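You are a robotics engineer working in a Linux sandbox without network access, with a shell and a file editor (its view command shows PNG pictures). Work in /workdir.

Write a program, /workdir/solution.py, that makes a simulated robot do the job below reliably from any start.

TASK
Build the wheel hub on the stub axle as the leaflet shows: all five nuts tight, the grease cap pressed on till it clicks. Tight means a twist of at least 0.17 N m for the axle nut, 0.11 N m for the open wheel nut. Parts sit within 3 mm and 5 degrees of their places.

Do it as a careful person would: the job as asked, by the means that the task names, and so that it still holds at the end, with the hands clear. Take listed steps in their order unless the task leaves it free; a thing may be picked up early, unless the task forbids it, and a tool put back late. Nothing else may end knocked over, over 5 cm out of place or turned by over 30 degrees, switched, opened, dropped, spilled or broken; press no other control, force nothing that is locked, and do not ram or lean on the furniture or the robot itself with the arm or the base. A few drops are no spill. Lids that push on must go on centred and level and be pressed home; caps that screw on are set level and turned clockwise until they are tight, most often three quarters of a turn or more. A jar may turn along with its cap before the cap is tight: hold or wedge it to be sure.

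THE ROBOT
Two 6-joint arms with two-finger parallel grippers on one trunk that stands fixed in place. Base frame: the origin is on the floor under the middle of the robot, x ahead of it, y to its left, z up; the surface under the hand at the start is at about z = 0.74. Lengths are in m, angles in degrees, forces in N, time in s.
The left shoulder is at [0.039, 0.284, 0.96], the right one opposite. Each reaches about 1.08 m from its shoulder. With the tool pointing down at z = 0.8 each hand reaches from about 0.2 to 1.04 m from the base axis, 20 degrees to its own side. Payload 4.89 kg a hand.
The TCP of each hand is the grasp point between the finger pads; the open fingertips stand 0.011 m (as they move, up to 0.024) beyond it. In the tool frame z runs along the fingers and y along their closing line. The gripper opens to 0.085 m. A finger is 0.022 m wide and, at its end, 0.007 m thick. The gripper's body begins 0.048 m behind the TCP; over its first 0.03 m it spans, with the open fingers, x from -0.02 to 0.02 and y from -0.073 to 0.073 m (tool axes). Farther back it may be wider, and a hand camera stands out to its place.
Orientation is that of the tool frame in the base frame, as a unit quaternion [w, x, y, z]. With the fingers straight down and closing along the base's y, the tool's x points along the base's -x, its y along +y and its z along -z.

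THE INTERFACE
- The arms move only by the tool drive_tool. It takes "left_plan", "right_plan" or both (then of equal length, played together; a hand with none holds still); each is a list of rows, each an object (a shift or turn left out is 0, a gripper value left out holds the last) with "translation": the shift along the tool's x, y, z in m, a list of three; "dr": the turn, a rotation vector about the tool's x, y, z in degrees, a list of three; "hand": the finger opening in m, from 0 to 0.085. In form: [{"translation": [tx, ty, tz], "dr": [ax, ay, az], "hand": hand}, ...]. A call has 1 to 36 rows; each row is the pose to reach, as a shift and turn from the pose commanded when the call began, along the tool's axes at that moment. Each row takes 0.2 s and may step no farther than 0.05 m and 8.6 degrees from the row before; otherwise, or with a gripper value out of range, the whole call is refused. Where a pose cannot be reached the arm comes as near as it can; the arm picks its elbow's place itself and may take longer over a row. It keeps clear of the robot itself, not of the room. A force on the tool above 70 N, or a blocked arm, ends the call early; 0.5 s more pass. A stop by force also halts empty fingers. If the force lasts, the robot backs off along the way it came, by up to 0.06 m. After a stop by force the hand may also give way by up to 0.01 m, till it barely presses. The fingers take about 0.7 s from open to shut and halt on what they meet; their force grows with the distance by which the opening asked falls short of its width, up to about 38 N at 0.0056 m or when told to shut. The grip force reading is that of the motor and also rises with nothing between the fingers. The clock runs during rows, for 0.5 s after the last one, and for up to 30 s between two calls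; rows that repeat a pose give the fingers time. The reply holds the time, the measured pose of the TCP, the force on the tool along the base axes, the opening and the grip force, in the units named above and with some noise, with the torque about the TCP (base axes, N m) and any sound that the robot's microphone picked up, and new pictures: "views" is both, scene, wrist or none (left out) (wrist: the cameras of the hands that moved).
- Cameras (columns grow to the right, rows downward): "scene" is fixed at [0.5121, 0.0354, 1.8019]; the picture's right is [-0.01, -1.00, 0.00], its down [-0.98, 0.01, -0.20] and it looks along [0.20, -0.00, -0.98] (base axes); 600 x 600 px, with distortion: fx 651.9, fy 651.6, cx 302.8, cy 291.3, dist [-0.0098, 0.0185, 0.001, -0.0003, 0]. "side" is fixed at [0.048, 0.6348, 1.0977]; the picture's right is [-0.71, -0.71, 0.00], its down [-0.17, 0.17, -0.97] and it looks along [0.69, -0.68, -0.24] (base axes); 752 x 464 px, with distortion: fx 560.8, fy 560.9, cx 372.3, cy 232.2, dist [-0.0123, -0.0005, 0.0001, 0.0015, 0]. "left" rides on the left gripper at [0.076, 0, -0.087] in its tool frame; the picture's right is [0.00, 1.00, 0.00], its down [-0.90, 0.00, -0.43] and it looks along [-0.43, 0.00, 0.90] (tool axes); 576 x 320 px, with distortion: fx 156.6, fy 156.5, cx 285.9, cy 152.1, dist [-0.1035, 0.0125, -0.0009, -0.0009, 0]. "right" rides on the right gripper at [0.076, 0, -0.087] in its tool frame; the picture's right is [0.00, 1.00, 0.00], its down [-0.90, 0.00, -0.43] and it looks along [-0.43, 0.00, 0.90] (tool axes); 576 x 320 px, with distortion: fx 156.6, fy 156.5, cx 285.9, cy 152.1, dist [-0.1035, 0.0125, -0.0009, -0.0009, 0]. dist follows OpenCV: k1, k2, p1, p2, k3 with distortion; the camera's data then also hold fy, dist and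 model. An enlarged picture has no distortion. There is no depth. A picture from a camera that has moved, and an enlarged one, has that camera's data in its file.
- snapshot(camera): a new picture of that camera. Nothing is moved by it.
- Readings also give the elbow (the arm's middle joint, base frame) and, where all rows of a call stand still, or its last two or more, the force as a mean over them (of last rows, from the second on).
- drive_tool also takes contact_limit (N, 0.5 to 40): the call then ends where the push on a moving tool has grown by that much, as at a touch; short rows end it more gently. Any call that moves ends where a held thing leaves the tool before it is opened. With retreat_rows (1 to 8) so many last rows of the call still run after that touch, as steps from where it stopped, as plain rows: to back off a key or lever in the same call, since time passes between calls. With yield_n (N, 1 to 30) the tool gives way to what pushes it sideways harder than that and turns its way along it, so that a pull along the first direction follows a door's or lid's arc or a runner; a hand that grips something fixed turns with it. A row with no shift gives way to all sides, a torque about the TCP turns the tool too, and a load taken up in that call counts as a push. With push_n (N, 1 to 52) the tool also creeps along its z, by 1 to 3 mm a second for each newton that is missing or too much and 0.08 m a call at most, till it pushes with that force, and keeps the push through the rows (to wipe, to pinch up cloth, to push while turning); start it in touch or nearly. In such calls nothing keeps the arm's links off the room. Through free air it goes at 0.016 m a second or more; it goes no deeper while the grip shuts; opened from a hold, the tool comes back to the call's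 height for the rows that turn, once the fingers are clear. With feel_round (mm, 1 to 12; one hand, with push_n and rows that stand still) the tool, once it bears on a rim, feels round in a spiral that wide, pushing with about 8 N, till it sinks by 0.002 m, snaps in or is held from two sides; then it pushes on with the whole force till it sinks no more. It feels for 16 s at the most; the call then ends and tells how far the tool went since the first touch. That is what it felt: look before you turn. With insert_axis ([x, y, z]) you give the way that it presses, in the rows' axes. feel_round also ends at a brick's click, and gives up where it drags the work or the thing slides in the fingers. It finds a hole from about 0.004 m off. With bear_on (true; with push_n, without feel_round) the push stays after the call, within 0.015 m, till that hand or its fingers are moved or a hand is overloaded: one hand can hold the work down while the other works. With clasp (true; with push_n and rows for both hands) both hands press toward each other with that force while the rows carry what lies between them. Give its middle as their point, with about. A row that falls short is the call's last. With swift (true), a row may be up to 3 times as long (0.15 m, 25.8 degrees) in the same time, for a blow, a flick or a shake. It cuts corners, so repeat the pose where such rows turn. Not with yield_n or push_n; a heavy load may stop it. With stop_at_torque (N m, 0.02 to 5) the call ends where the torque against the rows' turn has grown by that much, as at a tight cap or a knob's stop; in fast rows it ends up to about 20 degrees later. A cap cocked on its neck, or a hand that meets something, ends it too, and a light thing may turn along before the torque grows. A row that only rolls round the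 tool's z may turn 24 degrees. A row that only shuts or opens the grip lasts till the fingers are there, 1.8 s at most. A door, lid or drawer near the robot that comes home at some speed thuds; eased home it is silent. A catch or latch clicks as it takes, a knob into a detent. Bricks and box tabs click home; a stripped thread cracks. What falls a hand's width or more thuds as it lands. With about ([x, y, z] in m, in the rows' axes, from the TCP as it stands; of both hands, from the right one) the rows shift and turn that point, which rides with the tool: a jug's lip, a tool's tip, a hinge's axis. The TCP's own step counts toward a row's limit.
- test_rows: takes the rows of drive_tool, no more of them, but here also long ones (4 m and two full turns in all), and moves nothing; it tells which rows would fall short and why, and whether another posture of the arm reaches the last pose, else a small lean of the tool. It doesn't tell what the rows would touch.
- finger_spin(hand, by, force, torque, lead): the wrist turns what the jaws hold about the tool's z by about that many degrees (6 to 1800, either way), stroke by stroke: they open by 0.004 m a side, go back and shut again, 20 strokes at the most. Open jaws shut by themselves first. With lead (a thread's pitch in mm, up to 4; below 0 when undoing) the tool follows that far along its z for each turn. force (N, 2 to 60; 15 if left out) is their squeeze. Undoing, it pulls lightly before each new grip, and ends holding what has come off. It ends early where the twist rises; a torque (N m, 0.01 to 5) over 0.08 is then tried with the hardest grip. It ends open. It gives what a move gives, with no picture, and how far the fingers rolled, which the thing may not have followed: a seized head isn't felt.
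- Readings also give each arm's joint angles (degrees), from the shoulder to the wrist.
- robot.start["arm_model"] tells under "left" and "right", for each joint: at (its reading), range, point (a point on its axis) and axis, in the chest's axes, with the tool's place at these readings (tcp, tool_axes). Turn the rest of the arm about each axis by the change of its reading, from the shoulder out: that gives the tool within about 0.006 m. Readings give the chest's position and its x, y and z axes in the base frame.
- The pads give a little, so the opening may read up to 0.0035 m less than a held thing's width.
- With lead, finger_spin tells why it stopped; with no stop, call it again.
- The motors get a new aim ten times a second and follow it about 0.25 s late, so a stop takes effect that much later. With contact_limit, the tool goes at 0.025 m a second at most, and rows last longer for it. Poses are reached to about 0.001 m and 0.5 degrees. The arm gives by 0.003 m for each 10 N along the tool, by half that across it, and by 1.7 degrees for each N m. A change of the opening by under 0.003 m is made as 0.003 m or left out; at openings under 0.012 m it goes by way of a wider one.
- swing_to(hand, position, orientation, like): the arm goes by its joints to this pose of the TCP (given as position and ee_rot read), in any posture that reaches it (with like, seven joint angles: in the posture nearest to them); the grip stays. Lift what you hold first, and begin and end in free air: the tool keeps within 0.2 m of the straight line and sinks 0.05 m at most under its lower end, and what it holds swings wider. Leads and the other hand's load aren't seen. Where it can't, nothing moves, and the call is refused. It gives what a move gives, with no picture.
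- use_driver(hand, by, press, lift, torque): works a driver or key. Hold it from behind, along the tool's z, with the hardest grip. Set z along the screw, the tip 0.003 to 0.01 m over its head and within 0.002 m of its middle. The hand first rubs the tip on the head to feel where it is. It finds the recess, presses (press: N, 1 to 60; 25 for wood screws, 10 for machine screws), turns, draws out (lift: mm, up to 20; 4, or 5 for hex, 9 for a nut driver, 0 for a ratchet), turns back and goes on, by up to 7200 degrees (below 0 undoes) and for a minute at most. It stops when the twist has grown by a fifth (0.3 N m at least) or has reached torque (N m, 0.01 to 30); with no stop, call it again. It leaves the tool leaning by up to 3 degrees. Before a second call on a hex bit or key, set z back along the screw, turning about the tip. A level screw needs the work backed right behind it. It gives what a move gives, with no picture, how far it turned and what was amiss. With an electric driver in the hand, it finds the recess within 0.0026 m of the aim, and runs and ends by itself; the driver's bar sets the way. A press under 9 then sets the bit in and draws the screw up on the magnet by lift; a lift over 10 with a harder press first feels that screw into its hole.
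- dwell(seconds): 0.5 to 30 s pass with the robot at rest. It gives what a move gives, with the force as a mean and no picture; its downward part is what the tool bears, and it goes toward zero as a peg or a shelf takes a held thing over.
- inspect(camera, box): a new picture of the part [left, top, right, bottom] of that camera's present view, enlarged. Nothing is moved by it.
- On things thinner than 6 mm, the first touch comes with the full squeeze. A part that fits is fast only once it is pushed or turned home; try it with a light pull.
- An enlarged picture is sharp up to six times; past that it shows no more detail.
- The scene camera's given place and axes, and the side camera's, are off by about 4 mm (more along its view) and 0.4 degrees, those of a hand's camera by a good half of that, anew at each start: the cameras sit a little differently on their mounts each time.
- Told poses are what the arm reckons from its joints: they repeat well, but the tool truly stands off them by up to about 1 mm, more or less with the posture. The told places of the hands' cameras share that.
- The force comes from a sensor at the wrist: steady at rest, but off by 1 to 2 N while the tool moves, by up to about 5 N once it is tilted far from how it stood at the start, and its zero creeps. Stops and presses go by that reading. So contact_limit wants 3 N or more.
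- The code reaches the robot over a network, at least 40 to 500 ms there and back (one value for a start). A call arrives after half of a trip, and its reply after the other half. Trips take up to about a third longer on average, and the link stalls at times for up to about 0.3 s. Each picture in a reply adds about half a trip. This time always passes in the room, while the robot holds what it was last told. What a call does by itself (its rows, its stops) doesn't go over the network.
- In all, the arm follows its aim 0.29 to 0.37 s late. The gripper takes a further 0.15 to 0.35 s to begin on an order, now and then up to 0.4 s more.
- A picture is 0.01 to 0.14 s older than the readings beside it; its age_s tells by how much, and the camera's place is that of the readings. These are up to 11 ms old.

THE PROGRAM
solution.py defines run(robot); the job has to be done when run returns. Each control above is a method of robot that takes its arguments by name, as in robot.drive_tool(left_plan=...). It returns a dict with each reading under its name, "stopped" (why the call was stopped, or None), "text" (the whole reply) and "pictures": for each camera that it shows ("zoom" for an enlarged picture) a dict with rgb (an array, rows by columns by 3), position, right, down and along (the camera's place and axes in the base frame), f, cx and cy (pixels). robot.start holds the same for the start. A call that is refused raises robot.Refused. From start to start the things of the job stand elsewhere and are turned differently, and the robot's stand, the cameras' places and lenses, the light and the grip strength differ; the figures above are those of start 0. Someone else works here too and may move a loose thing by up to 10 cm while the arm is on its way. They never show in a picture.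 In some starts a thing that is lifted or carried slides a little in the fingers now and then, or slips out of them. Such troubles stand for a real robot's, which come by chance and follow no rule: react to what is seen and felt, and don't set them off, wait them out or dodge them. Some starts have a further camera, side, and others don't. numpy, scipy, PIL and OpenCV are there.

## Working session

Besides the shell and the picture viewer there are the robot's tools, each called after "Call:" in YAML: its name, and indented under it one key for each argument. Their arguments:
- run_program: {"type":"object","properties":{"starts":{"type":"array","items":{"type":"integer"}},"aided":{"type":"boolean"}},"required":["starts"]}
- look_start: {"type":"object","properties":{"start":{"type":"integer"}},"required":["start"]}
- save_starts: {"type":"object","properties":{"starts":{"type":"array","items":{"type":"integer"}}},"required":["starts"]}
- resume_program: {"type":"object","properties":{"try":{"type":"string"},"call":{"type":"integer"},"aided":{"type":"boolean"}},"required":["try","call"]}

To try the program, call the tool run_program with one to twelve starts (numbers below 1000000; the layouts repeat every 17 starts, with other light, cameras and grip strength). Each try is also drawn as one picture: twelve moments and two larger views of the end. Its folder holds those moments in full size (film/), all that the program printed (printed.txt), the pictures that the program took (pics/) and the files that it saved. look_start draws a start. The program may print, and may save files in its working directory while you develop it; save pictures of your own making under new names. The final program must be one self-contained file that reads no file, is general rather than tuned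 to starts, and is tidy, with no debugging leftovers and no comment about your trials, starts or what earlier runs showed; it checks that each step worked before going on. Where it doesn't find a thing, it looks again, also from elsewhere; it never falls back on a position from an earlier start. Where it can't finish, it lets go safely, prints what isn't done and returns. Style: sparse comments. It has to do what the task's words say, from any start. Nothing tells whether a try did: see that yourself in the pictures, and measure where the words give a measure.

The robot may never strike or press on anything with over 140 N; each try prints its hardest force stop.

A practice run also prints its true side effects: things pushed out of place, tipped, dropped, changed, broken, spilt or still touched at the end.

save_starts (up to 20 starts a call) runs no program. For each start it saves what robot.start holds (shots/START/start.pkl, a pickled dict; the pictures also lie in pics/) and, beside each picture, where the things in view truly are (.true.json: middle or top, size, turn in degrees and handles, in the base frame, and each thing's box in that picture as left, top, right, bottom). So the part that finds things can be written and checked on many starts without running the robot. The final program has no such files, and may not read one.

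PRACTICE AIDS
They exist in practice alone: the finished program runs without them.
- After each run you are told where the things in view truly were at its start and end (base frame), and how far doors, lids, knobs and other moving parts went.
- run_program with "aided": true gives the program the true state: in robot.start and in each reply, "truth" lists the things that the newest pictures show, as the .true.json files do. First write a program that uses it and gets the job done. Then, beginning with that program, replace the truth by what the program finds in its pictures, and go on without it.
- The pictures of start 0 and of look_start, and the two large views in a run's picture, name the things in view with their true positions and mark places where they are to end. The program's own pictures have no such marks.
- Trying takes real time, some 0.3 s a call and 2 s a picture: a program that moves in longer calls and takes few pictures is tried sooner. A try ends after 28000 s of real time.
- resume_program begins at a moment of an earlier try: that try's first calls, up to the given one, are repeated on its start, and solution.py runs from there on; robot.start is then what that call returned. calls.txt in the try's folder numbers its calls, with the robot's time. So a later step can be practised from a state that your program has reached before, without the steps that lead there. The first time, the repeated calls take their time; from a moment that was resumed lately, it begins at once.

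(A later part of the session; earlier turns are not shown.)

```bash
cd /workdir && ls src dev runs && wc -l src/* dev/*.py && cat src/a_shapes.py
```

```text
dev:
base0.py
build.py
cal.py
dims.py
dm.py
fing.py
lib.py
mont.py
util.py
vis0.py
x1.py
xc.py

runs:
002_start4
003_start0
004_start0
005_start0
006_start0

src:
a_shapes.py
b_vision.py
c_hand.py
dbg.py
  205 src/a_shapes.py
  156 src/b_vision.py
  119 src/c_hand.py
   22 src/dbg.py
   49 dev/base0.py
   15 dev/build.py
   42 dev/cal.py
   28 dev/dims.py
   11 dev/dm.py
   30 dev/fing.py
  502 dev/lib.py
    8 dev/mont.py
   53 dev/util.py
   71 dev/vis0.py
   26 dev/x1.py
   44 dev/xc.py
 1381 total
"""Builds the trailer hub on its stub axle: the left hand assembles, the right one fetches far parts."""
import cv2
import numpy as np
from scipy.spatial.transform import Rotation

MM = 1e-3
UP = np.array([0.0, 0.0, 1.0])
DOWN = np.diag([-1.0, 1.0, -1.0])


def unit(v):
    return v / np.maximum(np.linalg.norm(v, axis=-1, keepdims=True), 1e-12)


def turned(rotvec):
    return Rotation.from_rotvec(rotvec).as_matrix()


def rotvec_of(R):
    return Rotation.from_matrix(R).as_rotvec()


def about_z(degrees):
    return turned(np.radians(degrees) * UP)


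def bearing_of(v):
    return np.degrees(np.arctan2(v[1], v[0]))


def wrapped(angle, period=360):
    return (angle + period / 2) % period - period / 2


def swing(a, b):
    """The shortest rotation vector that takes direction a to direction b."""
    axis = np.cross(a, b)
    return unit(axis) * np.arctan2(np.linalg.norm(axis), a @ b)


def gap(a, b):
    return float(np.hypot(a[0] - b[0], a[1] - b[1]))


# Shapes are given in mm, from the middle of their underside. An edge row is a point and its direction.

def ring(radius, z, at=(0, 0), count=None):
    count = count or int(np.clip(4 * radius, 20, 100))
    a = np.arange(count) * 2 * np.pi / count
    c, s = np.cos(a), np.sin(a)
    return np.c_[(at[0] + radius * c) * MM, (at[1] + radius * s) * MM, np.full(count, z * MM), -s, c, 0 * a]


def line(a, b, count):
    a, b = np.array(a, float), np.array(b, float)
    return np.c_[np.linspace(a, b, count) * MM, np.tile(unit(b - a), (count, 1))]


def polygon(sides, flat, z, count, at=(0, 0), turn=0):
    half = 0.8 * flat * np.tan(np.pi / sides)
    side = line((flat, -half, z), (flat, half, z), count)
    turns = [about_z(turn + 360 * k / sides) for k in range(sides)]
    return np.vstack([np.c_[side[:, :3] @ R.T + np.r_[at, 0] * MM, side[:, 3:] @ R.T] for R in turns])


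def hexagon_edges(flat, bore, height):
    corners = [about_z(30 + 60 * k) @ [flat / np.cos(np.pi / 6), 0, 0] for k in range(6)]
    uprights = [line(c + 2 * UP, c + (height - 2) * UP, 5) for c in corners]
    return [polygon(6, flat, height, 8), polygon(6, flat, 0, 5), ring(bore, height, count=36)] + uprights


class Shape:
    """Edges to match in pictures, and tubes (bore, radius, bottom, top, x, y) that hide and obstruct."""

    def __init__(self, name, edges, tubes, walls=(), sides=0, period=0):
        self.name, self.sides, self.period = name, sides, period
        self.edges = np.vstack(edges)
        self.tubes = np.array([tuple(t) + (0, 0)[:6 - len(t)] for t in tubes]) * MM
        self.walls = np.array(walls).reshape(-1, 3)
        self.height = self.tubes[:, 3].max()
        self.radius = np.hypot(*self.edges[:, :2].T).max()

    def outline(self, eye):
        """All edges, with the outlines of round walls as seen from eye."""
        rows = [self.edges]
        for radius, low, high in self.walls:
            spread = np.degrees(np.arccos(min(1, radius * MM / max(np.hypot(*eye[:2]), 1e-6))))
            for sign in (-1, 1):
                foot = about_z(bearing_of(eye) + sign * spread) @ [radius, 0, 0]
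                rows.append(line(foot + low * UP, foot + high * UP, 8))
        return np.vstack(rows)

    def contains(self, points):
        inside = np.zeros(points.shape[:-1], bool)
        z = points[..., 2]
        for bore, radius, low, high, x, y in self.tubes:
            flat = points[..., :2] - (x, y)
            r = outer = np.hypot(flat[..., 0], flat[..., 1])
            if self.sides:
                a = np.arange(self.sides) * 2 * np.pi / self.sides
                outer = (flat @ [np.cos(a), np.sin(a)]).max(-1)
            inside |= (r > bore + 1e-4) & (outer < radius - 1e-4) & (z > low) & (z < high - 1e-4)
        return inside


STUDS = [(70, 0), (0, 70), (-70, 0), (0, -70)]
BOLTS = [(x, y) for x in (-50.2, 50.2) for y in (-50.2, 50.2)]

AXLE = Shape('stub axle',
             [ring(6.45, 108.6, count=40), ring(30, 15.8), ring(21, 30.8), ring(14, 40), polygon(4, 59.5, 9.8, 15)]
             + [polygon(6, 4.85, 13.45, 3, at, 30) for at in BOLTS],
             [(0, 30, 0, 15.8), (0, 21, 0, 30.8), (0, 14, 0, 40), (0, 10.2, 0, 88), (0, 8.1, 0, 106.5),
              (0, 6.4, 0, 108.6)], period=180)
BEARING = Shape('bearing',
                [ring(r, 14, count=60) for r in (11.25, 14.2, 20, 22.5)] + [ring(23.5, 1, count=40)],
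                [(10, 23.5, 0, 13), (11.2, 22.5, 0, 14)], walls=[(23.5, 2, 12)])
SPACER = Shape('spacer', [ring(14, 22), ring(11.25, 22), ring(14, 0)], [(11.2, 14, 0, 22), (10.2, 14, 0, 21)],
               walls=[(14, 2, 20)])
HUB = Shape('hub',
            [ring(84.15, 22.3), ring(26.73, 52, count=50), ring(24.75, 52, count=70), ring(28.9, 44, count=50),
             ring(28.9, 22.3, count=50), ring(18.84, 35.7)] + [ring(4.44, 44.8, at) for at in STUDS],
            [(18.8, 84.1, 15, 22.3), (18.8, 28.9, 0, 35.7), (23.6, 28.9, 0, 44), (23.6, 26.7, 0, 50.7),
             (24.7, 26.7, 0, 52)] + [(0, 6, 22, 43) + at for at in STUDS], period=90)
WASHER = Shape('washer', [ring(17.05, 3.5), ring(9.1, 3.5), ring(17.05, 0, count=40)], [(9, 17.05, 0, 3.5)])
AXLE_NUT = Shape('axle nut', hexagon_edges(12, 8.3, 14), [(8.3, 12, 0, 14)], sides=6, period=60)
CAP = Shape('grease cap', [ring(28.9, 29.5), ring(30, 27.4), ring(30, 0)],
            [(0, 30, 0, 27.4), (0, 28.7, 0, 29.5), (0, 18, 0, 32)], walls=[(30, 2, 25)])
WHEEL_NUT = Shape('wheel nut', hexagon_edges(9.5, 6.3, 19), [(6.3, 9.5, 0, 19)], sides=6, period=60)


def fingertip(opening):
    """How far the fingertips stand beyond the TCP."""
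    return np.interp(opening, np.array([19, 28, 38, 47, 60, 73, 85]) * MM,
                     np.array([24.2, 23.7, 22.7, 21.4, 18.9, 15.4, 11]) * MM)


class Gripper:
    """The gripper at one opening, as boxes (x, x, y, y, z, z) in the tool frame, mirrored in y."""

    def __init__(self, opening):
        self.half, self.tip = w, tip = opening / 2 / MM, fingertip(opening) / MM
        self.boxes = np.array([(-11.2, 11.2, w - 0.5, w + 7, tip - 38, tip),
                               (-7.5, 7.5, w, w + 14, tip - 38, tip - 6),
                               (-18, 18, w - 3, w + 26, tip - 55, tip - 37),
                               (-18, 18, 0, 55 + 0.43 * w, -80, tip - 52),
                               (-40, 45, 0, 45, -240, -72),
                               (40, 100, 0, 20, -125, -74)]) * MM

    def contains(self, points):
        p = np.stack([points[..., 0], np.abs(points[..., 1]), points[..., 2]], -1)
        return np.any([((p > box[::2]) & (p < box[1::2])).all(-1) for box in self.boxes[:4]], 0)

    def outline(self, eye):
        rows, tip = [], self.tip - 0.3
        for s in (-1, 1):
            y = s * self.half
            rows += [line((-5, y, tip), (5, y, tip), 14),
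                     line((-11.17, y, tip - 7), (-11.17, y, tip - 33), 24),
                     line((11.1, y + s * 6.26, tip - 5), (11.1, y + s * 6.26, tip - 12), 10),
                     line((10.1, y + s * 2, tip - 2.6), (10.1, y + s * 5.5, tip - 2.6), 10)]
        return np.vstack(rows)

    def surface(self):
        grids = []
        for box in self.boxes:
            axes = [np.linspace(a, b, 2 + int((b - a) / 0.009)) for a, b in box.reshape(3, 2)]
            grids.append(np.stack(np.meshgrid(axes[0], axes[1], axes[2][[0, -1]]), -1).reshape(-1, 3))
        half = np.vstack(grids)
        return np.vstack([half, half * (1, -1, 1)])


class Body:
    """A shape at a pose; match tells how well a picture bore that pose out."""

    def __init__(self, shape, p, R=None, match=0.0):
        self.shape, self.match = shape, match
        self.p, self.R = np.array(p, float), np.eye(3) if R is None else R

    def world(self, points):
        return np.asarray(points) @ self.R.T + self.p

    def local(self, points):
        return (points - self.p) @ self.R

    def relative_to(self, frame):
        return Body(self.shape, frame.local(self.p), frame.R.T @ self.R, self.match)

    def carried_by(self, frame):
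        return Body(self.shape, frame.world(self.p), frame.R @ self.R, self.match)

    @property
    def middle(self):
        return self.world(UP * self.shape.height / 2)

    @property
    def yaw(self):
        return bearing_of(self.R[:, 0])

    @property
    def tilt(self):
        return np.degrees(np.arccos(np.clip(self.R[2, 2], -1, 1)))

    def __repr__(self):  #D
        lean = np.degrees(swing(UP, self.R[:, 2] * np.sign(self.R[2, 2])))[:2]  #D
        return f'<{getattr(self.shape, "name", "tool")} {np.round(self.p * 1000, 1)} yaw {self.yaw:.1f} lean {lean.round(1)} m {self.match:.2f}>'  #D
```

```bash
cd /workdir && cat src/b_vision.py src/c_hand.py src/dbg.py dev/build.py
```

```text
class View:
    """An undistorted picture with its camera's pose, and the matching of shapes to its edges."""

    def __init__(self, picture, eye, axes, blockers=()):
        self.rgb, self.eye, self.axes, self.blockers = picture['rgb'], eye, axes, list(blockers)
        self.f, self.centre = picture['f'], np.array([picture['cx'], picture['cy']])
        self.image = cv2.GaussianBlur(np.sqrt(self.rgb.astype(np.float32) + 12) * 20, (0, 0), 0.9)
        gx, gy = (cv2.Sobel(self.image, cv2.CV_32F, dx, 1 - dx, scale=0.25) for dx in (1, 0))
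        power = (gx * gx + gy * gy).sum(2)
        self.grain = max(1.5, float(np.sqrt(np.median(power))))
        self.directions = (np.dstack([(gx * gx - gy * gy).sum(2), (2 * gx * gy).sum(2)])
                           / (power + (4 * self.grain) ** 2)[..., None])

    def pixel(self, points):
        q = (points - self.eye) @ self.axes
        return q[..., :2] / np.maximum(q[..., 2:], 1e-3) * self.f + self.centre

    def ray(self, pixels):
        flat = (pixels - self.centre) / self.f
        return np.concatenate([flat, np.ones_like(flat[..., :1])], -1) @ self.axes.T

    def at_height(self, pixels, z):
        rays = self.ray(np.asarray(pixels, float))
        return self.eye + rays * (z - self.eye[2]) / rays[..., 2:]

    def shows(self, points, border=3):
        pixels = self.pixel(points)
        return ((pixels > border) & (pixels < np.array(self.rgb.shape[1::-1]) - 1 - border)).all(-1)

    def metres_per_pixel(self, point):
        return (point - self.eye) @ self.axes[:, 2] / self.f

    @staticmethod
    def sample(image, pixels):
        pixels = pixels.astype(np.float32)
        return cv2.remap(image, pixels[..., 0], pixels[..., 1], cv2.INTER_LINEAR)

    def unhidden(self, points, bodies):
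        steps = np.geomspace(6e-4, 0.12, 50)[:, None]
        rays = points[:, None] + steps * unit(self.eye - points)[:, None]
        clear = self.shows(points)
        for body in list(bodies) + self.blockers:
            clear &= ~body.shape.contains(body.local(rays)).any(1)
        return clear

    def visible_edges(self, body, others=()):
        edges = body.shape.outline(body.local(self.eye))
        itself = [body] if isinstance(body.shape, Shape) else []
        return edges[self.unhidden(body.world(edges[:, :3]), itself + list(others))]

    def project_edges(self, body, edges):
        points = body.world(edges[:, :3])
        pixels = self.pixel(points)
        return pixels, unit(self.pixel(points + 1e-4 * edges[:, 3:] @ body.R.T) - pixels)

    def search(self, bodies, shifts, step, others=()):
        """The best of the given poses under the given shifts, by how the picture's edges run."""
        blur = max(1.0, 0.6 * step / self.metres_per_pixel(bodies[0].p))
        field = cv2.GaussianBlur(self.directions, (0, 0), blur)
        best = Body(bodies[0].shape, bodies[0].p, bodies[0].R, -1)
        for body in bodies:
            edges = self.visible_edges(body, others)
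            if len(edges) < 20:
                continue
            edges = edges[::1 + len(edges) // 260]
            _, t = self.project_edges(body, edges)
            wanted = np.c_[t[:, 1] ** 2 - t[:, 0] ** 2, -2 * t[:, 0] * t[:, 1]].astype(np.float32)
            seen = self.sample(field, self.pixel(body.world(edges[:, :3]) + shifts[:, None]))
            scores = np.einsum('kni,ni->k', seen, wanted) / len(edges)
            k = np.argmax(scores)
            if scores[k] > best.match:
                best = Body(body.shape, body.p + shifts[k], body.R, scores[k])
        return best

    def edge_planes(self, body, edges, reach):
        """For each edge point, the plane through the eye and the picture's edge beside it."""
        pixels, t = self.project_edges(body, edges)
        normal = np.c_[t[:, 1], -t[:, 0]]
        k = np.arange(-reach - 2, reach + 3)
        across = pixels[:, None] + k[:, None] * normal[:, None]
        profile = np.mean([self.sample(self.image, across + d * t[:, None]) for d in (-1.5, 0, 1.5)], 0)
        slope = np.linalg.norm(profile[:, 2:] - profile[:, :-2], axis=2)
        before, here, after, k = slope[:, :-2], slope[:, 1:-1], slope[:, 2:], k[2:-2]
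        peaks = (here > before) & (here >= after) & (here > 2.5 * self.grain)
        i = np.arange(len(edges)), np.argmax(peaks * np.sqrt(here) * np.exp(-(k / reach) ** 2), 1)
        bend = np.minimum(before[i] - 2 * here[i] + after[i], -1e-6)
        hits = pixels + (k[i[1]] + np.clip((before[i] - after[i]) / bend / 2, -0.5, 0.5))[:, None] * normal
        return unit(np.cross(self.ray(hits), self.ray(hits + t))), peaks[i]

    def fit(self, body, shift_spread, turn_spread, others=(), reaches=(6, 4, 3, 2, 2)):
        """Refines a pose; the spreads (m, degrees, by base axis) say how far it may be off."""
        start, body = body, Body(body.shape, body.p, body.R)
        stiffness = 4 / np.r_[np.ones(3) * shift_spread, np.radians(np.ones(3) * turn_spread)] ** 2
        scale = self.metres_per_pixel(body.p)
        for reach in reaches:
            edges = self.visible_edges(body, others)
            if len(edges) < 20:
                return Body(body.shape, body.p, body.R)
            planes, found = self.edge_planes(body, edges, reach)
            for _ in range(4):
                arms = edges[:, :3] @ body.R.T
                error = ((arms + body.p - self.eye) * planes).sum(1) / scale
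                J = np.c_[planes, np.cross(arms, planes)] / scale
                weight = found / (1 + (4 * error / reach) ** 2)
                strayed = np.r_[body.p - start.p, rotvec_of(body.R @ start.R.T)]
                step = -np.linalg.solve(J.T @ (J * weight[:, None]) + np.diag(stiffness),
                                        J.T @ (weight * error) + stiffness * strayed)
                body.p, body.R = body.p + step[:3], turned(step[3:]) @ body.R
            body.match = float(np.mean(found & (np.abs(error) < 1.2)))
        return body

    def draw(self, bodies, name, others=()):  #D
        im = self.rgb[:, :, ::-1].copy()  #D
        for b in bodies:  #D
            for u in self.pixel(b.world(self.visible_edges(b, others)[:, :3])):  #D
                im[int(round(u[1])), int(round(u[0]))] = (0, 255, 0)  #D
        cv2.putText(im, name, (3, 14), 0, 0.5, (0, 255, 255), 1)  #D
        cv2.imwrite(f'dbg_{name}.jpg', im, [1, 92])  #D
        return im  #D


def lattice(step, x, y, z=0.0):
    axes = [np.arange(-round(r / step), round(r / step) + 1) * step for r in (x, y, z)]
    return np.stack(np.meshgrid(*axes), -1).reshape(-1, 3)


def yaws(body, span=None, step=6):
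    """The body, and its like at other turns about its axis."""
    span = body.shape.period if span is None else span
    angles = np.arange(-span / 2, span / 2, step) if span else [0]
    return [Body(body.shape, body.p, body.R @ about_z(a)) for a in angles]


def camera_axes(picture):
    u, _, vt = np.linalg.svd(np.array([picture['right'], picture['down'], picture['along']]).T)
    return u @ vt


def raw_pixels(lens, eye, axes, points):
    """Where points lie in a camera's own, distorted picture."""
    q = (points - eye) @ axes
    flat = q[:, :2] / np.maximum(q[:, 2:], 1e-3)
    r2 = np.minimum((flat ** 2).sum(1, keepdims=True), 6)
    k1, k2 = lens.get('dist', (0, 0))[:2]
    return flat * (1 + k1 * r2 + k2 * r2 ** 2) * lens['f'] + (lens['cx'], lens['cy'])


def box_round(lens, pixels):
    """A box of the picture's proportions round the pixels, enlarging six times at most."""
    size = np.array(lens['rgb'].shape[1::-1], float)
    low, high = pixels.min(0), pixels.max(0)
    half = size * np.clip(((high - low) / size).max(), 1 / 6, 1) / 2
    middle = np.clip((low + high) / 2, half, size - half)
    return [int(round(v)) for v in np.r_[middle - half, middle + half]]


CAMERA_AT = np.array([0.0757, 0.0, -0.0867])
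CAMERA_AXES = camera_axes({'right': (0, 1, 0), 'down': (-0.9023, 0, -0.431), 'along': (-0.431, 0, 0.9023)})
OPEN = 0.085


def attitude(yaw, lean=(0, 0, 0)):
    """The tool pointing down, turned by yaw and then leaned by a rotation vector."""
    return turned(lean) @ about_z(yaw) @ DOWN


class Hand:
    def __init__(self, robot, readings, side):
        self.robot, self.readings, self.side = robot, readings, side
        self.lens = robot.start['pictures'].get(side) or robot.snapshot(camera=side)['pictures'][side]
        self.base = np.array([0.06, 0.42 if side == 'left' else -0.42])
        self.mount = Body(None, CAMERA_AT, CAMERA_AXES)
        self.aim = self.tool

    def call(self, name, **arguments):
        reply = getattr(self.robot, name)(**arguments)
        self.readings.update(reply)
        trace(self, name, arguments, reply)  #D
        return reply

    def reading(self, name):
        return np.array(self.readings[f'{self.side}_{name}'])

    @property
    def width(self):
        return float(self.reading('grip_width'))

    @property
    def tool(self):
        R = Rotation.from_quat(np.roll(self.reading('ee_rot'), -1)).as_matrix()
        return Body(Gripper(self.width), self.reading('position'), R)

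    def heading(self, p):
        """The yaw at which the wrist is in the middle of its range, with the hand at p."""
        reach = max(gap(p, self.base), 0.15)
        return bearing_of(p[:2] - self.base) + np.degrees(np.arcsin(0.127 / reach)) * np.sign(self.base[1])

    def angles(self, p, R):
        lean = swing(-UP, R[:, 2])
        yaw = bearing_of((turned(-lean) @ R @ DOWN)[:, 0])
        return self.heading(p) + wrapped(yaw - self.heading(p)), lean

    def rows(self, p, R, step):
        tool = self.aim
        (yaw0, lean0), (yaw1, lean1) = self.angles(tool.p, tool.R), self.angles(p, R)
        turn = abs(yaw1 - yaw0) + np.degrees(np.linalg.norm(lean1 - lean0))
        count = max(1, int(np.ceil(max(np.linalg.norm(p - tool.p) / step, turn / 8))))
        return [(tool.p + s * (p - tool.p), attitude(yaw0 + s * (yaw1 - yaw0), lean0 + s * (lean1 - lean0)))
                for s in np.arange(1, count + 1) / count]

    def plan(self, poses, opening=None):
        grip = {} if opening is None else {'hand': float(np.clip(opening, 0, OPEN))}
        return {f'{self.side}_plan': [
            {'translation': self.aim.local(p).tolist(), 'dr': np.degrees(rotvec_of(self.aim.R.T @ R)).tolist(), **grip}
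            for p, R in poses]}

    def drive(self, poses, opening=None, **options):
        """Plays the poses, and keeps track of the commanded pose, from which the next rows count."""
        reply = self.call('drive_tool', **self.plan(poses, opening), **options)
        (p, R), tool = poses[-1], self.tool
        shift, turn = tool.p - p, rotvec_of(tool.R @ R.T)
        if reply['stopped'] or np.linalg.norm(shift) > 2 * MM or np.linalg.norm(turn) > np.radians(1):
            self.aim = tool
        else:
            self.aim = Body(None, p + shift / 4, turned(turn / 4) @ R)
        return reply

    def move(self, p, R=None, step=0.04, opening=None, hold=1, **options):
        p, R = np.array(p, float), self.aim.R if R is None else R
        poses = self.rows(p, R, step)
        for _ in range(len(poses) // 20):
            reply = self.drive(poses[:20], opening, **options)
            poses = self.rows(p, R, step)
            if reply['stopped']:
                return reply
        return self.drive((poses + poses[-1:] * hold)[:36], opening, **options)

    def stay(self, rows, opening=None, **options):
        aim = self.aim
        reply = self.call('drive_tool', **self.plan([(aim.p, aim.R)] * rows, opening), **options)
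        if 'push_n' in options or reply['stopped']:
            self.aim = self.tool
        return reply

    def view(self, points):
        """An enlarged picture of the points from the hand's camera."""
        tool = self.tool
        camera = self.mount.carried_by(tool)
        box = box_round(self.lens, raw_pixels(self.lens, camera.p, camera.R, points))
        picture = self.call('inspect', camera=self.side, box=box)['pictures']['zoom']
        tool.R = camera_axes(picture) @ CAMERA_AXES.T
        camera = self.mount.carried_by(tool)
        view = View(picture, camera.p, camera.R, [tool])
        view.tool = tool
        keep(view)  #D
        return view

    def view_of(self, body, margin):
        rim = ring((body.shape.radius + margin) / MM, 0, count=12)[:, :3]
        return self.view(body.world(np.vstack([rim - UP * margin / 2, rim + UP * (body.shape.height + margin / 2)])))

    def calibrate(self):
        """Finds how the camera sits on the hand from the open fingers in its picture."""
        tool = self.tool
        view = self.view(tool.world(tool.shape.outline(None)[:, :3] * (1, 1.3, 1)))
        tool, view.blockers = view.tool, []
        seen = view.search([tool], lattice(1.5 * MM, 0.009, 0.009, 0.012) @ view.axes.T, 1.5 * MM)
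        seen = view.fit(seen, 0.005, 0.3)
        view.draw([seen], f'{count()}_fingers')  #D
        if seen.match > 0.7:
            self.mount = Body(None, view.eye, view.axes).relative_to(seen)
        log('mount', self.side, (self.mount.p - CAMERA_AT) * 1000, np.degrees(rotvec_of(self.mount.R @ CAMERA_AXES.T)), seen.match)  #D
        return seen.match > 0.7


import pickle
np.set_printoptions(suppress=True, precision=2, linewidth=200)
_N = [0]
def count(): return f'{_N[0]:03d}'
def log(*a): print('   ', *a, flush=True)
def keep(view):
    s = dict(rgb=cv2.imencode('.png', view.rgb)[1], f=view.f, cx=view.centre[0], cy=view.centre[1], eye=view.eye, axes=view.axes)
    if hasattr(view, 'tool'): s.update(p=view.tool.p, R=view.tool.R, w=view.tool.shape.half * 2e-3)
    pickle.dump(s, open(f'view_{count()}.pkl', 'wb'))
def trace(h, name, a, r):
    _N[0] += 1
    if name == 'inspect': return
    opts = {k: v for k, v in a.items() if 'plan' not in k}
    plan = a.get(h.side + '_plan')
    extra = [l for l in r['text'].split('\n') if not l.startswith(('time', 'left_', 'right_', 'chest', 'left joints allow', 'right joints allow'))]
    if name == 'test_rows':
        print(f'[{_N[0]}] test_rows', r['text'][:200]); return
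    t = h.tool; yaw, lean = h.angles(t.p, t.R)
    print(f'[{_N[0]}] {r.get("time")} {h.side[0].upper()} {name[:6]}', f'n{len(plan)}' if plan else '', f'h{plan[-1]["hand"]*1000:.0f}' if plan and 'hand' in plan[-1] else '', opts or '', (t.p * 1000).round(1), f'yaw {yaw:.1f}', np.degrees(lean[:2]).round(1),
          'F', np.array(r.get(h.side + '_mean force', h.reading('force'))).round(1), 'T', h.reading('wrist_torque'), f'w {h.width*1000:.1f} g {h.reading("gripper_force")}', ' | '.join(extra), flush=True)
import sys,glob,re
final='final' in sys.argv[1:]
extra=[a for a in sys.argv[1:] if a.endswith('.py')]
out=''
for f in sorted(glob.glob('/workdir/src/[a-z]_*.py')):
    out+=open(f).read()
if final:
    out='\n'.join(l for l in out.split('\n') if not l.rstrip().endswith('#D'))
    out=re.sub(r'\n{4,}','\n\n\n',out); out=re.sub(r'\n\n\n(?= )','\n\n',out).rstrip()+'\n'
else:
    out+=open('/workdir/src/dbg.py').read()
    open('/workdir/dev/lib.py','w').write(out)
    for e in extra: out+='\n\n'+open(e).read()
if 'lib' not in sys.argv[1:]: open('/workdir/solution.py','w').write(out)
compile(out,'solution.py','exec')
```

```bash
cd /workdir && cat dev/xc.py dev/x1.py dev/dm.py dev/util.py dev/mont.py; ls runs/006_start0 | head -80
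```

```text
def locate(h, body, margin=0.012, others=(), name=None):
    v = h.view_of(body, margin)
    b = v.search(yaws(body), lattice(1*MM, margin, margin), 1*MM, others)
    s = b.match
    b = v.fit(b, (0.003,0.003,0.003), (0.3,0.3,10), others)
    log('locate', b, round(s,2)); v.draw([b], f'{count()}_{body.shape.name}', others)
    return b
def held(h, rel):
    t = h.tool; b = rel.carried_by(t)
    v = h.view_of(b, 0.005); b = rel.carried_by(v.tool)
    b = v.search(yaws(b, 12 if b.shape.period else 0, 3), lattice(.7*MM, .003, .002, .003), .7*MM)
    b = v.fit(b, 0.003, 3); v.draw([b], f'{count()}_held'); r = b.relative_to(v.tool); log('held', r, 'world', b)
    return r
def pick(h, body, width, tipz, extra=0.016):
    p = body.p
    t = h.tool; h.move([t.p[0], t.p[1], 0.9]); h.move([p[0], p[1], 0.9], attitude(0), opening=OPEN)
    h.move([p[0], p[1], p[2] + body.shape.height + 0.04])
    b = locate(h, body)
    if b.match < 0.6:
        r = h.call('snapshot', camera='left'); name = NAMES[body.shape.name]
        c = [np.r_[t['centre'][:2], t['foot_top_z'][0]] for t in r['truth'] if t['name'] == name]
        return pick(h, Body(body.shape, min(c, key=lambda q: gap(q, body.p))), width, tipz, extra)
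    yaw = wrapped(b.yaw + 30, 60) if b.shape.sides else 0
    h.move(b.p + UP * (body.shape.height + 0.04), attitude(yaw), opening=width + extra, hold=2)
    h.move(b.p + UP * (tipz + fingertip(width)), attitude(yaw), step=0.005, contact_limit=8)
    h.stay(1, 0); h.stay(2)
    rel = b.relative_to(h.tool); log('grip', rel)
    t = h.tool; h.move(t.p + UP * 0.03, step=0.01)
    return held(h, rel)
def over(h, rel, target, z, yaw=0, **k):
    R = attitude(yaw); b = rel.carried_by(Body(None, [0,0,0], R))
    return h.move(np.array([target[0], target[1], z]) - b.p, R, **k)
def truth_of(robot):
    T = {}
    for t in robot.start['truth']: T.setdefault(t['name'], []).append(np.r_[t['centre'][:2], t['foot_top_z'][0]])
    return T

NAMES = {'bearing':'sealed bearing','spacer':'spacer tube','hub':'wheel hub','washer':'thrust washer','axle nut':'axle nut','grease cap':'grease cap','wheel nut':'open wheel nut'}
def side(L, P, k=60):
    lens = L.robot.start['pictures']['side']
    u = raw_pixels(lens, lens['position'], camera_axes(lens), np.array([P]))[0]
    r = L.call('inspect', camera='side', box=[int(u[0]-k*1.6), int(u[1]-k), int(u[0]+k*1.6), int(u[1]+k)])
    cv2.imwrite(f'dbg_{count()}_side.jpg', r['pictures']['zoom']['rgb'][:, :, ::-1])
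    log([(t['name'], t['centre'], t['yaw'], t['tilt'], t['foot_top_z']) for t in r.get('truth', []) if gap(t['centre'], P) < 0.09])

def run(robot):
    rd = dict(robot.start); L, Rr = Hand(robot, rd, 'left'), Hand(robot, rd, 'right'); T = truth_of(robot)
    L.calibrate()
    Rr.move([0.32,-0.55,1.0], attitude(0))
    L.move([0.72,0.1,0.9], attitude(0))
    ax = locate(L, Body(AXLE, [0.72,0.1,0.74])); Z = ax.p[2]
    on = [ax]
    for shape, i, w, tipz, seat, down in [(BEARING, 0, .047, .002, .040, .036), (SPACER, 0, .028, .008, .054, .05), (HUB, 0, .058, .030, .039, .034),
                 (BEARING, 1, .047, .007, .076, .08), (WASHER, 0, .034, -.001, .09, .088)]:
        rel = pick(L, Body(shape, T[NAMES[shape.name]][i]), w, tipz)
        t = L.tool; over(L, rel, rel.carried_by(t).p, 0.875, 0)
        over(L, rel, ax.p, 0.875); rel = held(L, rel)
        over(L, rel, ax.p, 0.852, step=0.01)
        over(L, rel, ax.p, Z + down, step=0.004, contact_limit=8); L.call('dwell', seconds=.5)
        log('bottom at', rel.carried_by(L.tool))
        L.stay(1, w + 0.012); t = L.tool; L.move([t.p[0], t.p[1], 0.89], step=0.015); L.stay(1, OPEN)
        on.append(locate(L, Body(shape, ax.p + UP * seat), 0.004, on)); side(L, ax.p + UP * 0.08)
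    rel = pick(L, Body(AXLE_NUT, T['axle nut'][0]), .024, .004)
    t = L.tool; over(L, rel, rel.carried_by(t).p, 0.875, 0)
    over(L, rel, ax.p, 0.875); rel = held(L, rel)
    over(L, rel, ax.p, 0.852, step=0.01)
    over(L, rel, ax.p, 0.835, step=0.001, contact_limit=5); L.call('dwell', seconds=.5)
    log('bottom at', rel.carried_by(L.tool)); side(L, ax.p + UP * 0.11, 40)
    L.call('finger_spin', hand='left', by=720, lead=1.5, torque=0.25); L.aim = L.tool; side(L, ax.p + UP * 0.11, 40)
    L.call('finger_spin', hand='left', by=1800, lead=1.5, torque=0.25); L.aim = L.tool; side(L, ax.p + UP * 0.11, 40)
import sys,glob; sys.path.insert(0,'/workdir/dev')
from util import *
run=glob.glob(f'/workdir/runs/{int(sys.argv[1]):03d}_*')[0]
ims=[]
for a in sys.argv[2:]:
    if '-' in a and a.replace('-','').isdigit():
        lo,hi=map(int,a.split('-')); fs=[f for f in sorted(glob.glob(f'{run}/**/dbg_*.jpg',recursive=True)) if lo<=int(f.split('dbg_')[1].split('_')[0])<=hi]
    else: fs=sorted(glob.glob(f'{run}/**/dbg_{int(a):03d}*.jpg' if a.isdigit() else f'{run}/**/*{a}*g',recursive=True))
    ims+=[cv2.imread(f) for f in fs]
ims=[i if i.shape[0]<=320 else cv2.resize(i,None,fx=320/i.shape[0],fy=320/i.shape[0],interpolation=cv2.INTER_AREA) for i in ims]
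montage(ims,min(3,len(ims)),'/tmp/a.png')
import json, glob, pickle, cv2, numpy as np
def loadpic(path):
    path=path[:-4] if path.endswith('.png') else path
    d=json.load(open(path+'.json'))
    for k in ('position','right','down','along','dist'):
        if k in d: d[k]=np.array(d[k],float)
    d['rgb']=cv2.imread(path+'.png')[:,:,::-1].copy()
    return d
def truth(i):
    th={}
    for f in glob.glob(f'/workdir/shots/{i}/pics/*.true.json'):
        for t in json.load(open(f))['things']:
            th[(t['name'],tuple(t['centre']))]=t
    return list(th.values())
def proj(p,P):
    P=np.asarray(P,float)-p['position']
    z=P@p['along']; x=P@p['right']/z; y=P@p['down']/z
    if 'dist' in p:
        k1,k2,p1,p2,k3=p['dist']; r=x*x+y*y; g=1+k1*r+k2*r*r+k3*r**3
        x,y=x*g+2*p1*x*y+p2*(r+2*x*x), y*g+p1*(r+2*y*y)+2*p2*x*y
    return np.stack([x*p['f']+p['cx'],y*p.get('fy',p['f'])+p['cy']],-1)
def back(p,uv,z):
    uv=np.asarray(uv,float).reshape(-1,1,2)
    K=np.array([[p['f'],0,p['cx']],[0,p.get('fy',p['f']),p['cy']],[0,0,1]])
    n=cv2.undistortPoints(uv,K,p.get('dist',np.zeros(5))).reshape(-1,2)
    d=n[:,:1]*p['right']+n[:,1:]*p['down']+p['along']
    return p['position']+d*((z-p['position'][2])/d[:,2:])
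def montage(ims,cols,out,bgr=True):
    ims=list(ims); h=max(i.shape[0] for i in ims); w=max(i.shape[1] for i in ims)
    rows=-(-len(ims)//cols); M=np.zeros((rows*h,cols*w,3),np.uint8)
    for k,i in enumerate(ims):
        if i.ndim==2: i=np.dstack([i]*3)
        M[k//cols*h:k//cols*h+i.shape[0],k%cols*w:k%cols*w+i.shape[1]]=i
    cv2.imwrite(out,M if bgr else M[:,:,::-1])
def plane_view(p,origin,ex,ey,xr,yr,res,grid=None):
    xs=np.arange(xr[0],xr[1],res); ys=np.arange(yr[1],yr[0],-res)
    X,Y=np.meshgrid(xs,ys)
    P=np.asarray(origin)+X[...,None]*np.asarray(ex)+Y[...,None]*np.asarray(ey)
    uv=proj(p,P).astype(np.float32)
    im=cv2.remap(p['rgb'],uv[...,0],uv[...,1],cv2.INTER_CUBIC)[:,:,::-1].copy()
    if grid:
        ov=im.copy()
        for x in np.arange(np.ceil(xr[0]/grid),xr[1]/grid):
            u=int(round((x*grid-xr[0])/res)); cv2.line(ov,(u,0),(u,im.shape[0]),(0,255,255),1)
            if x%2==0: cv2.putText(im,'%g'%round(x*grid*1000,1),(u+2,12),0,0.4,(0,0,255),1); cv2.putText(ov,'%g'%round(x*grid*1000,1),(u+2,12),0,0.4,(0,0,255),1)
        for y in np.arange(np.ceil(yr[0]/grid),yr[1]/grid):
            v=int(round((yr[1]-y*grid)/res)); cv2.line(ov,(0,v),(im.shape[1],v),(0,255,255),1)
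            if y%2==0: cv2.putText(im,'%g'%round(y*grid*1000,1),(2,v-2),0,0.4,(0,0,255),1); cv2.putText(ov,'%g'%round(y*grid*1000,1),(2,v-2),0,0.4,(0,0,255),1)
        im=cv2.addWeighted(im,0.7,ov,0.3,0)
    return im
def profile(p,c,xr,yr,res,grid=0.005):
    d=np.asarray(c)-p['position']; d[2]=0; d/=np.linalg.norm(d)
    return plane_view(p,c,[d[1],-d[0],0],[0,0,1],xr,yr,res,grid)
import sys,glob; sys.path.insert(0,'/workdir/dev')
from util import *
run=glob.glob(f'/workdir/runs/{int(sys.argv[1]):03d}_*')[0]; cols=int(sys.argv[2])
ims=[]
for a in sys.argv[3:]:
    for f in sorted(glob.glob(f'{run}/pics/{int(a):03d}_*.png' if a.isdigit() else f'{run}/pics/{a}.png')):
        im=cv2.imread(f); cv2.putText(im,f.split('/')[-1][:-4],(3,14),0,0.5,(0,255,255),1); ims.append(im)
montage(ims,cols,'/tmp/a.png')
calls.txt
dbg_001_fingers.jpg
dbg_004_stub axle.jpg
dbg_008_bearing.jpg
dbg_014_held.jpg
dbg_017_held.jpg
dbg_024_bearing.jpg
dbg_025_side.jpg
dbg_029_spacer.jpg
dbg_035_held.jpg
dbg_038_held.jpg
dbg_045_spacer.jpg
dbg_046_side.jpg
dbg_050_hub.jpg
dbg_056_held.jpg
dbg_059_held.jpg
dbg_066_hub.jpg
dbg_067_side.jpg
dbg_071_bearing.jpg
dbg_077_held.jpg
dbg_080_held.jpg
dbg_087_bearing.jpg
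dbg_088_side.jpg
dbg_092_washer.jpg
dbg_098_held.jpg
dbg_101_held.jpg
dbg_108_washer.jpg
dbg_109_side.jpg
dbg_113_axle nut.jpg
dbg_119_held.jpg
dbg_122_held.jpg
dbg_126_side.jpg
dbg_128_side.jpg
dbg_130_side.jpg
film
film.png
pics
printed.txt
solution.py
view_001.pkl
view_004.pkl
view_008.pkl
view_014.pkl
view_017.pkl
view_024.pkl
view_029.pkl
view_035.pkl
view_038.pkl
view_045.pkl
view_050.pkl
view_056.pkl
view_059.pkl
view_066.pkl
view_071.pkl
view_077.pkl
view_080.pkl
view_087.pkl
view_092.pkl
view_098.pkl
view_101.pkl
view_108.pkl
view_113.pkl
view_119.pkl
view_122.pkl
```

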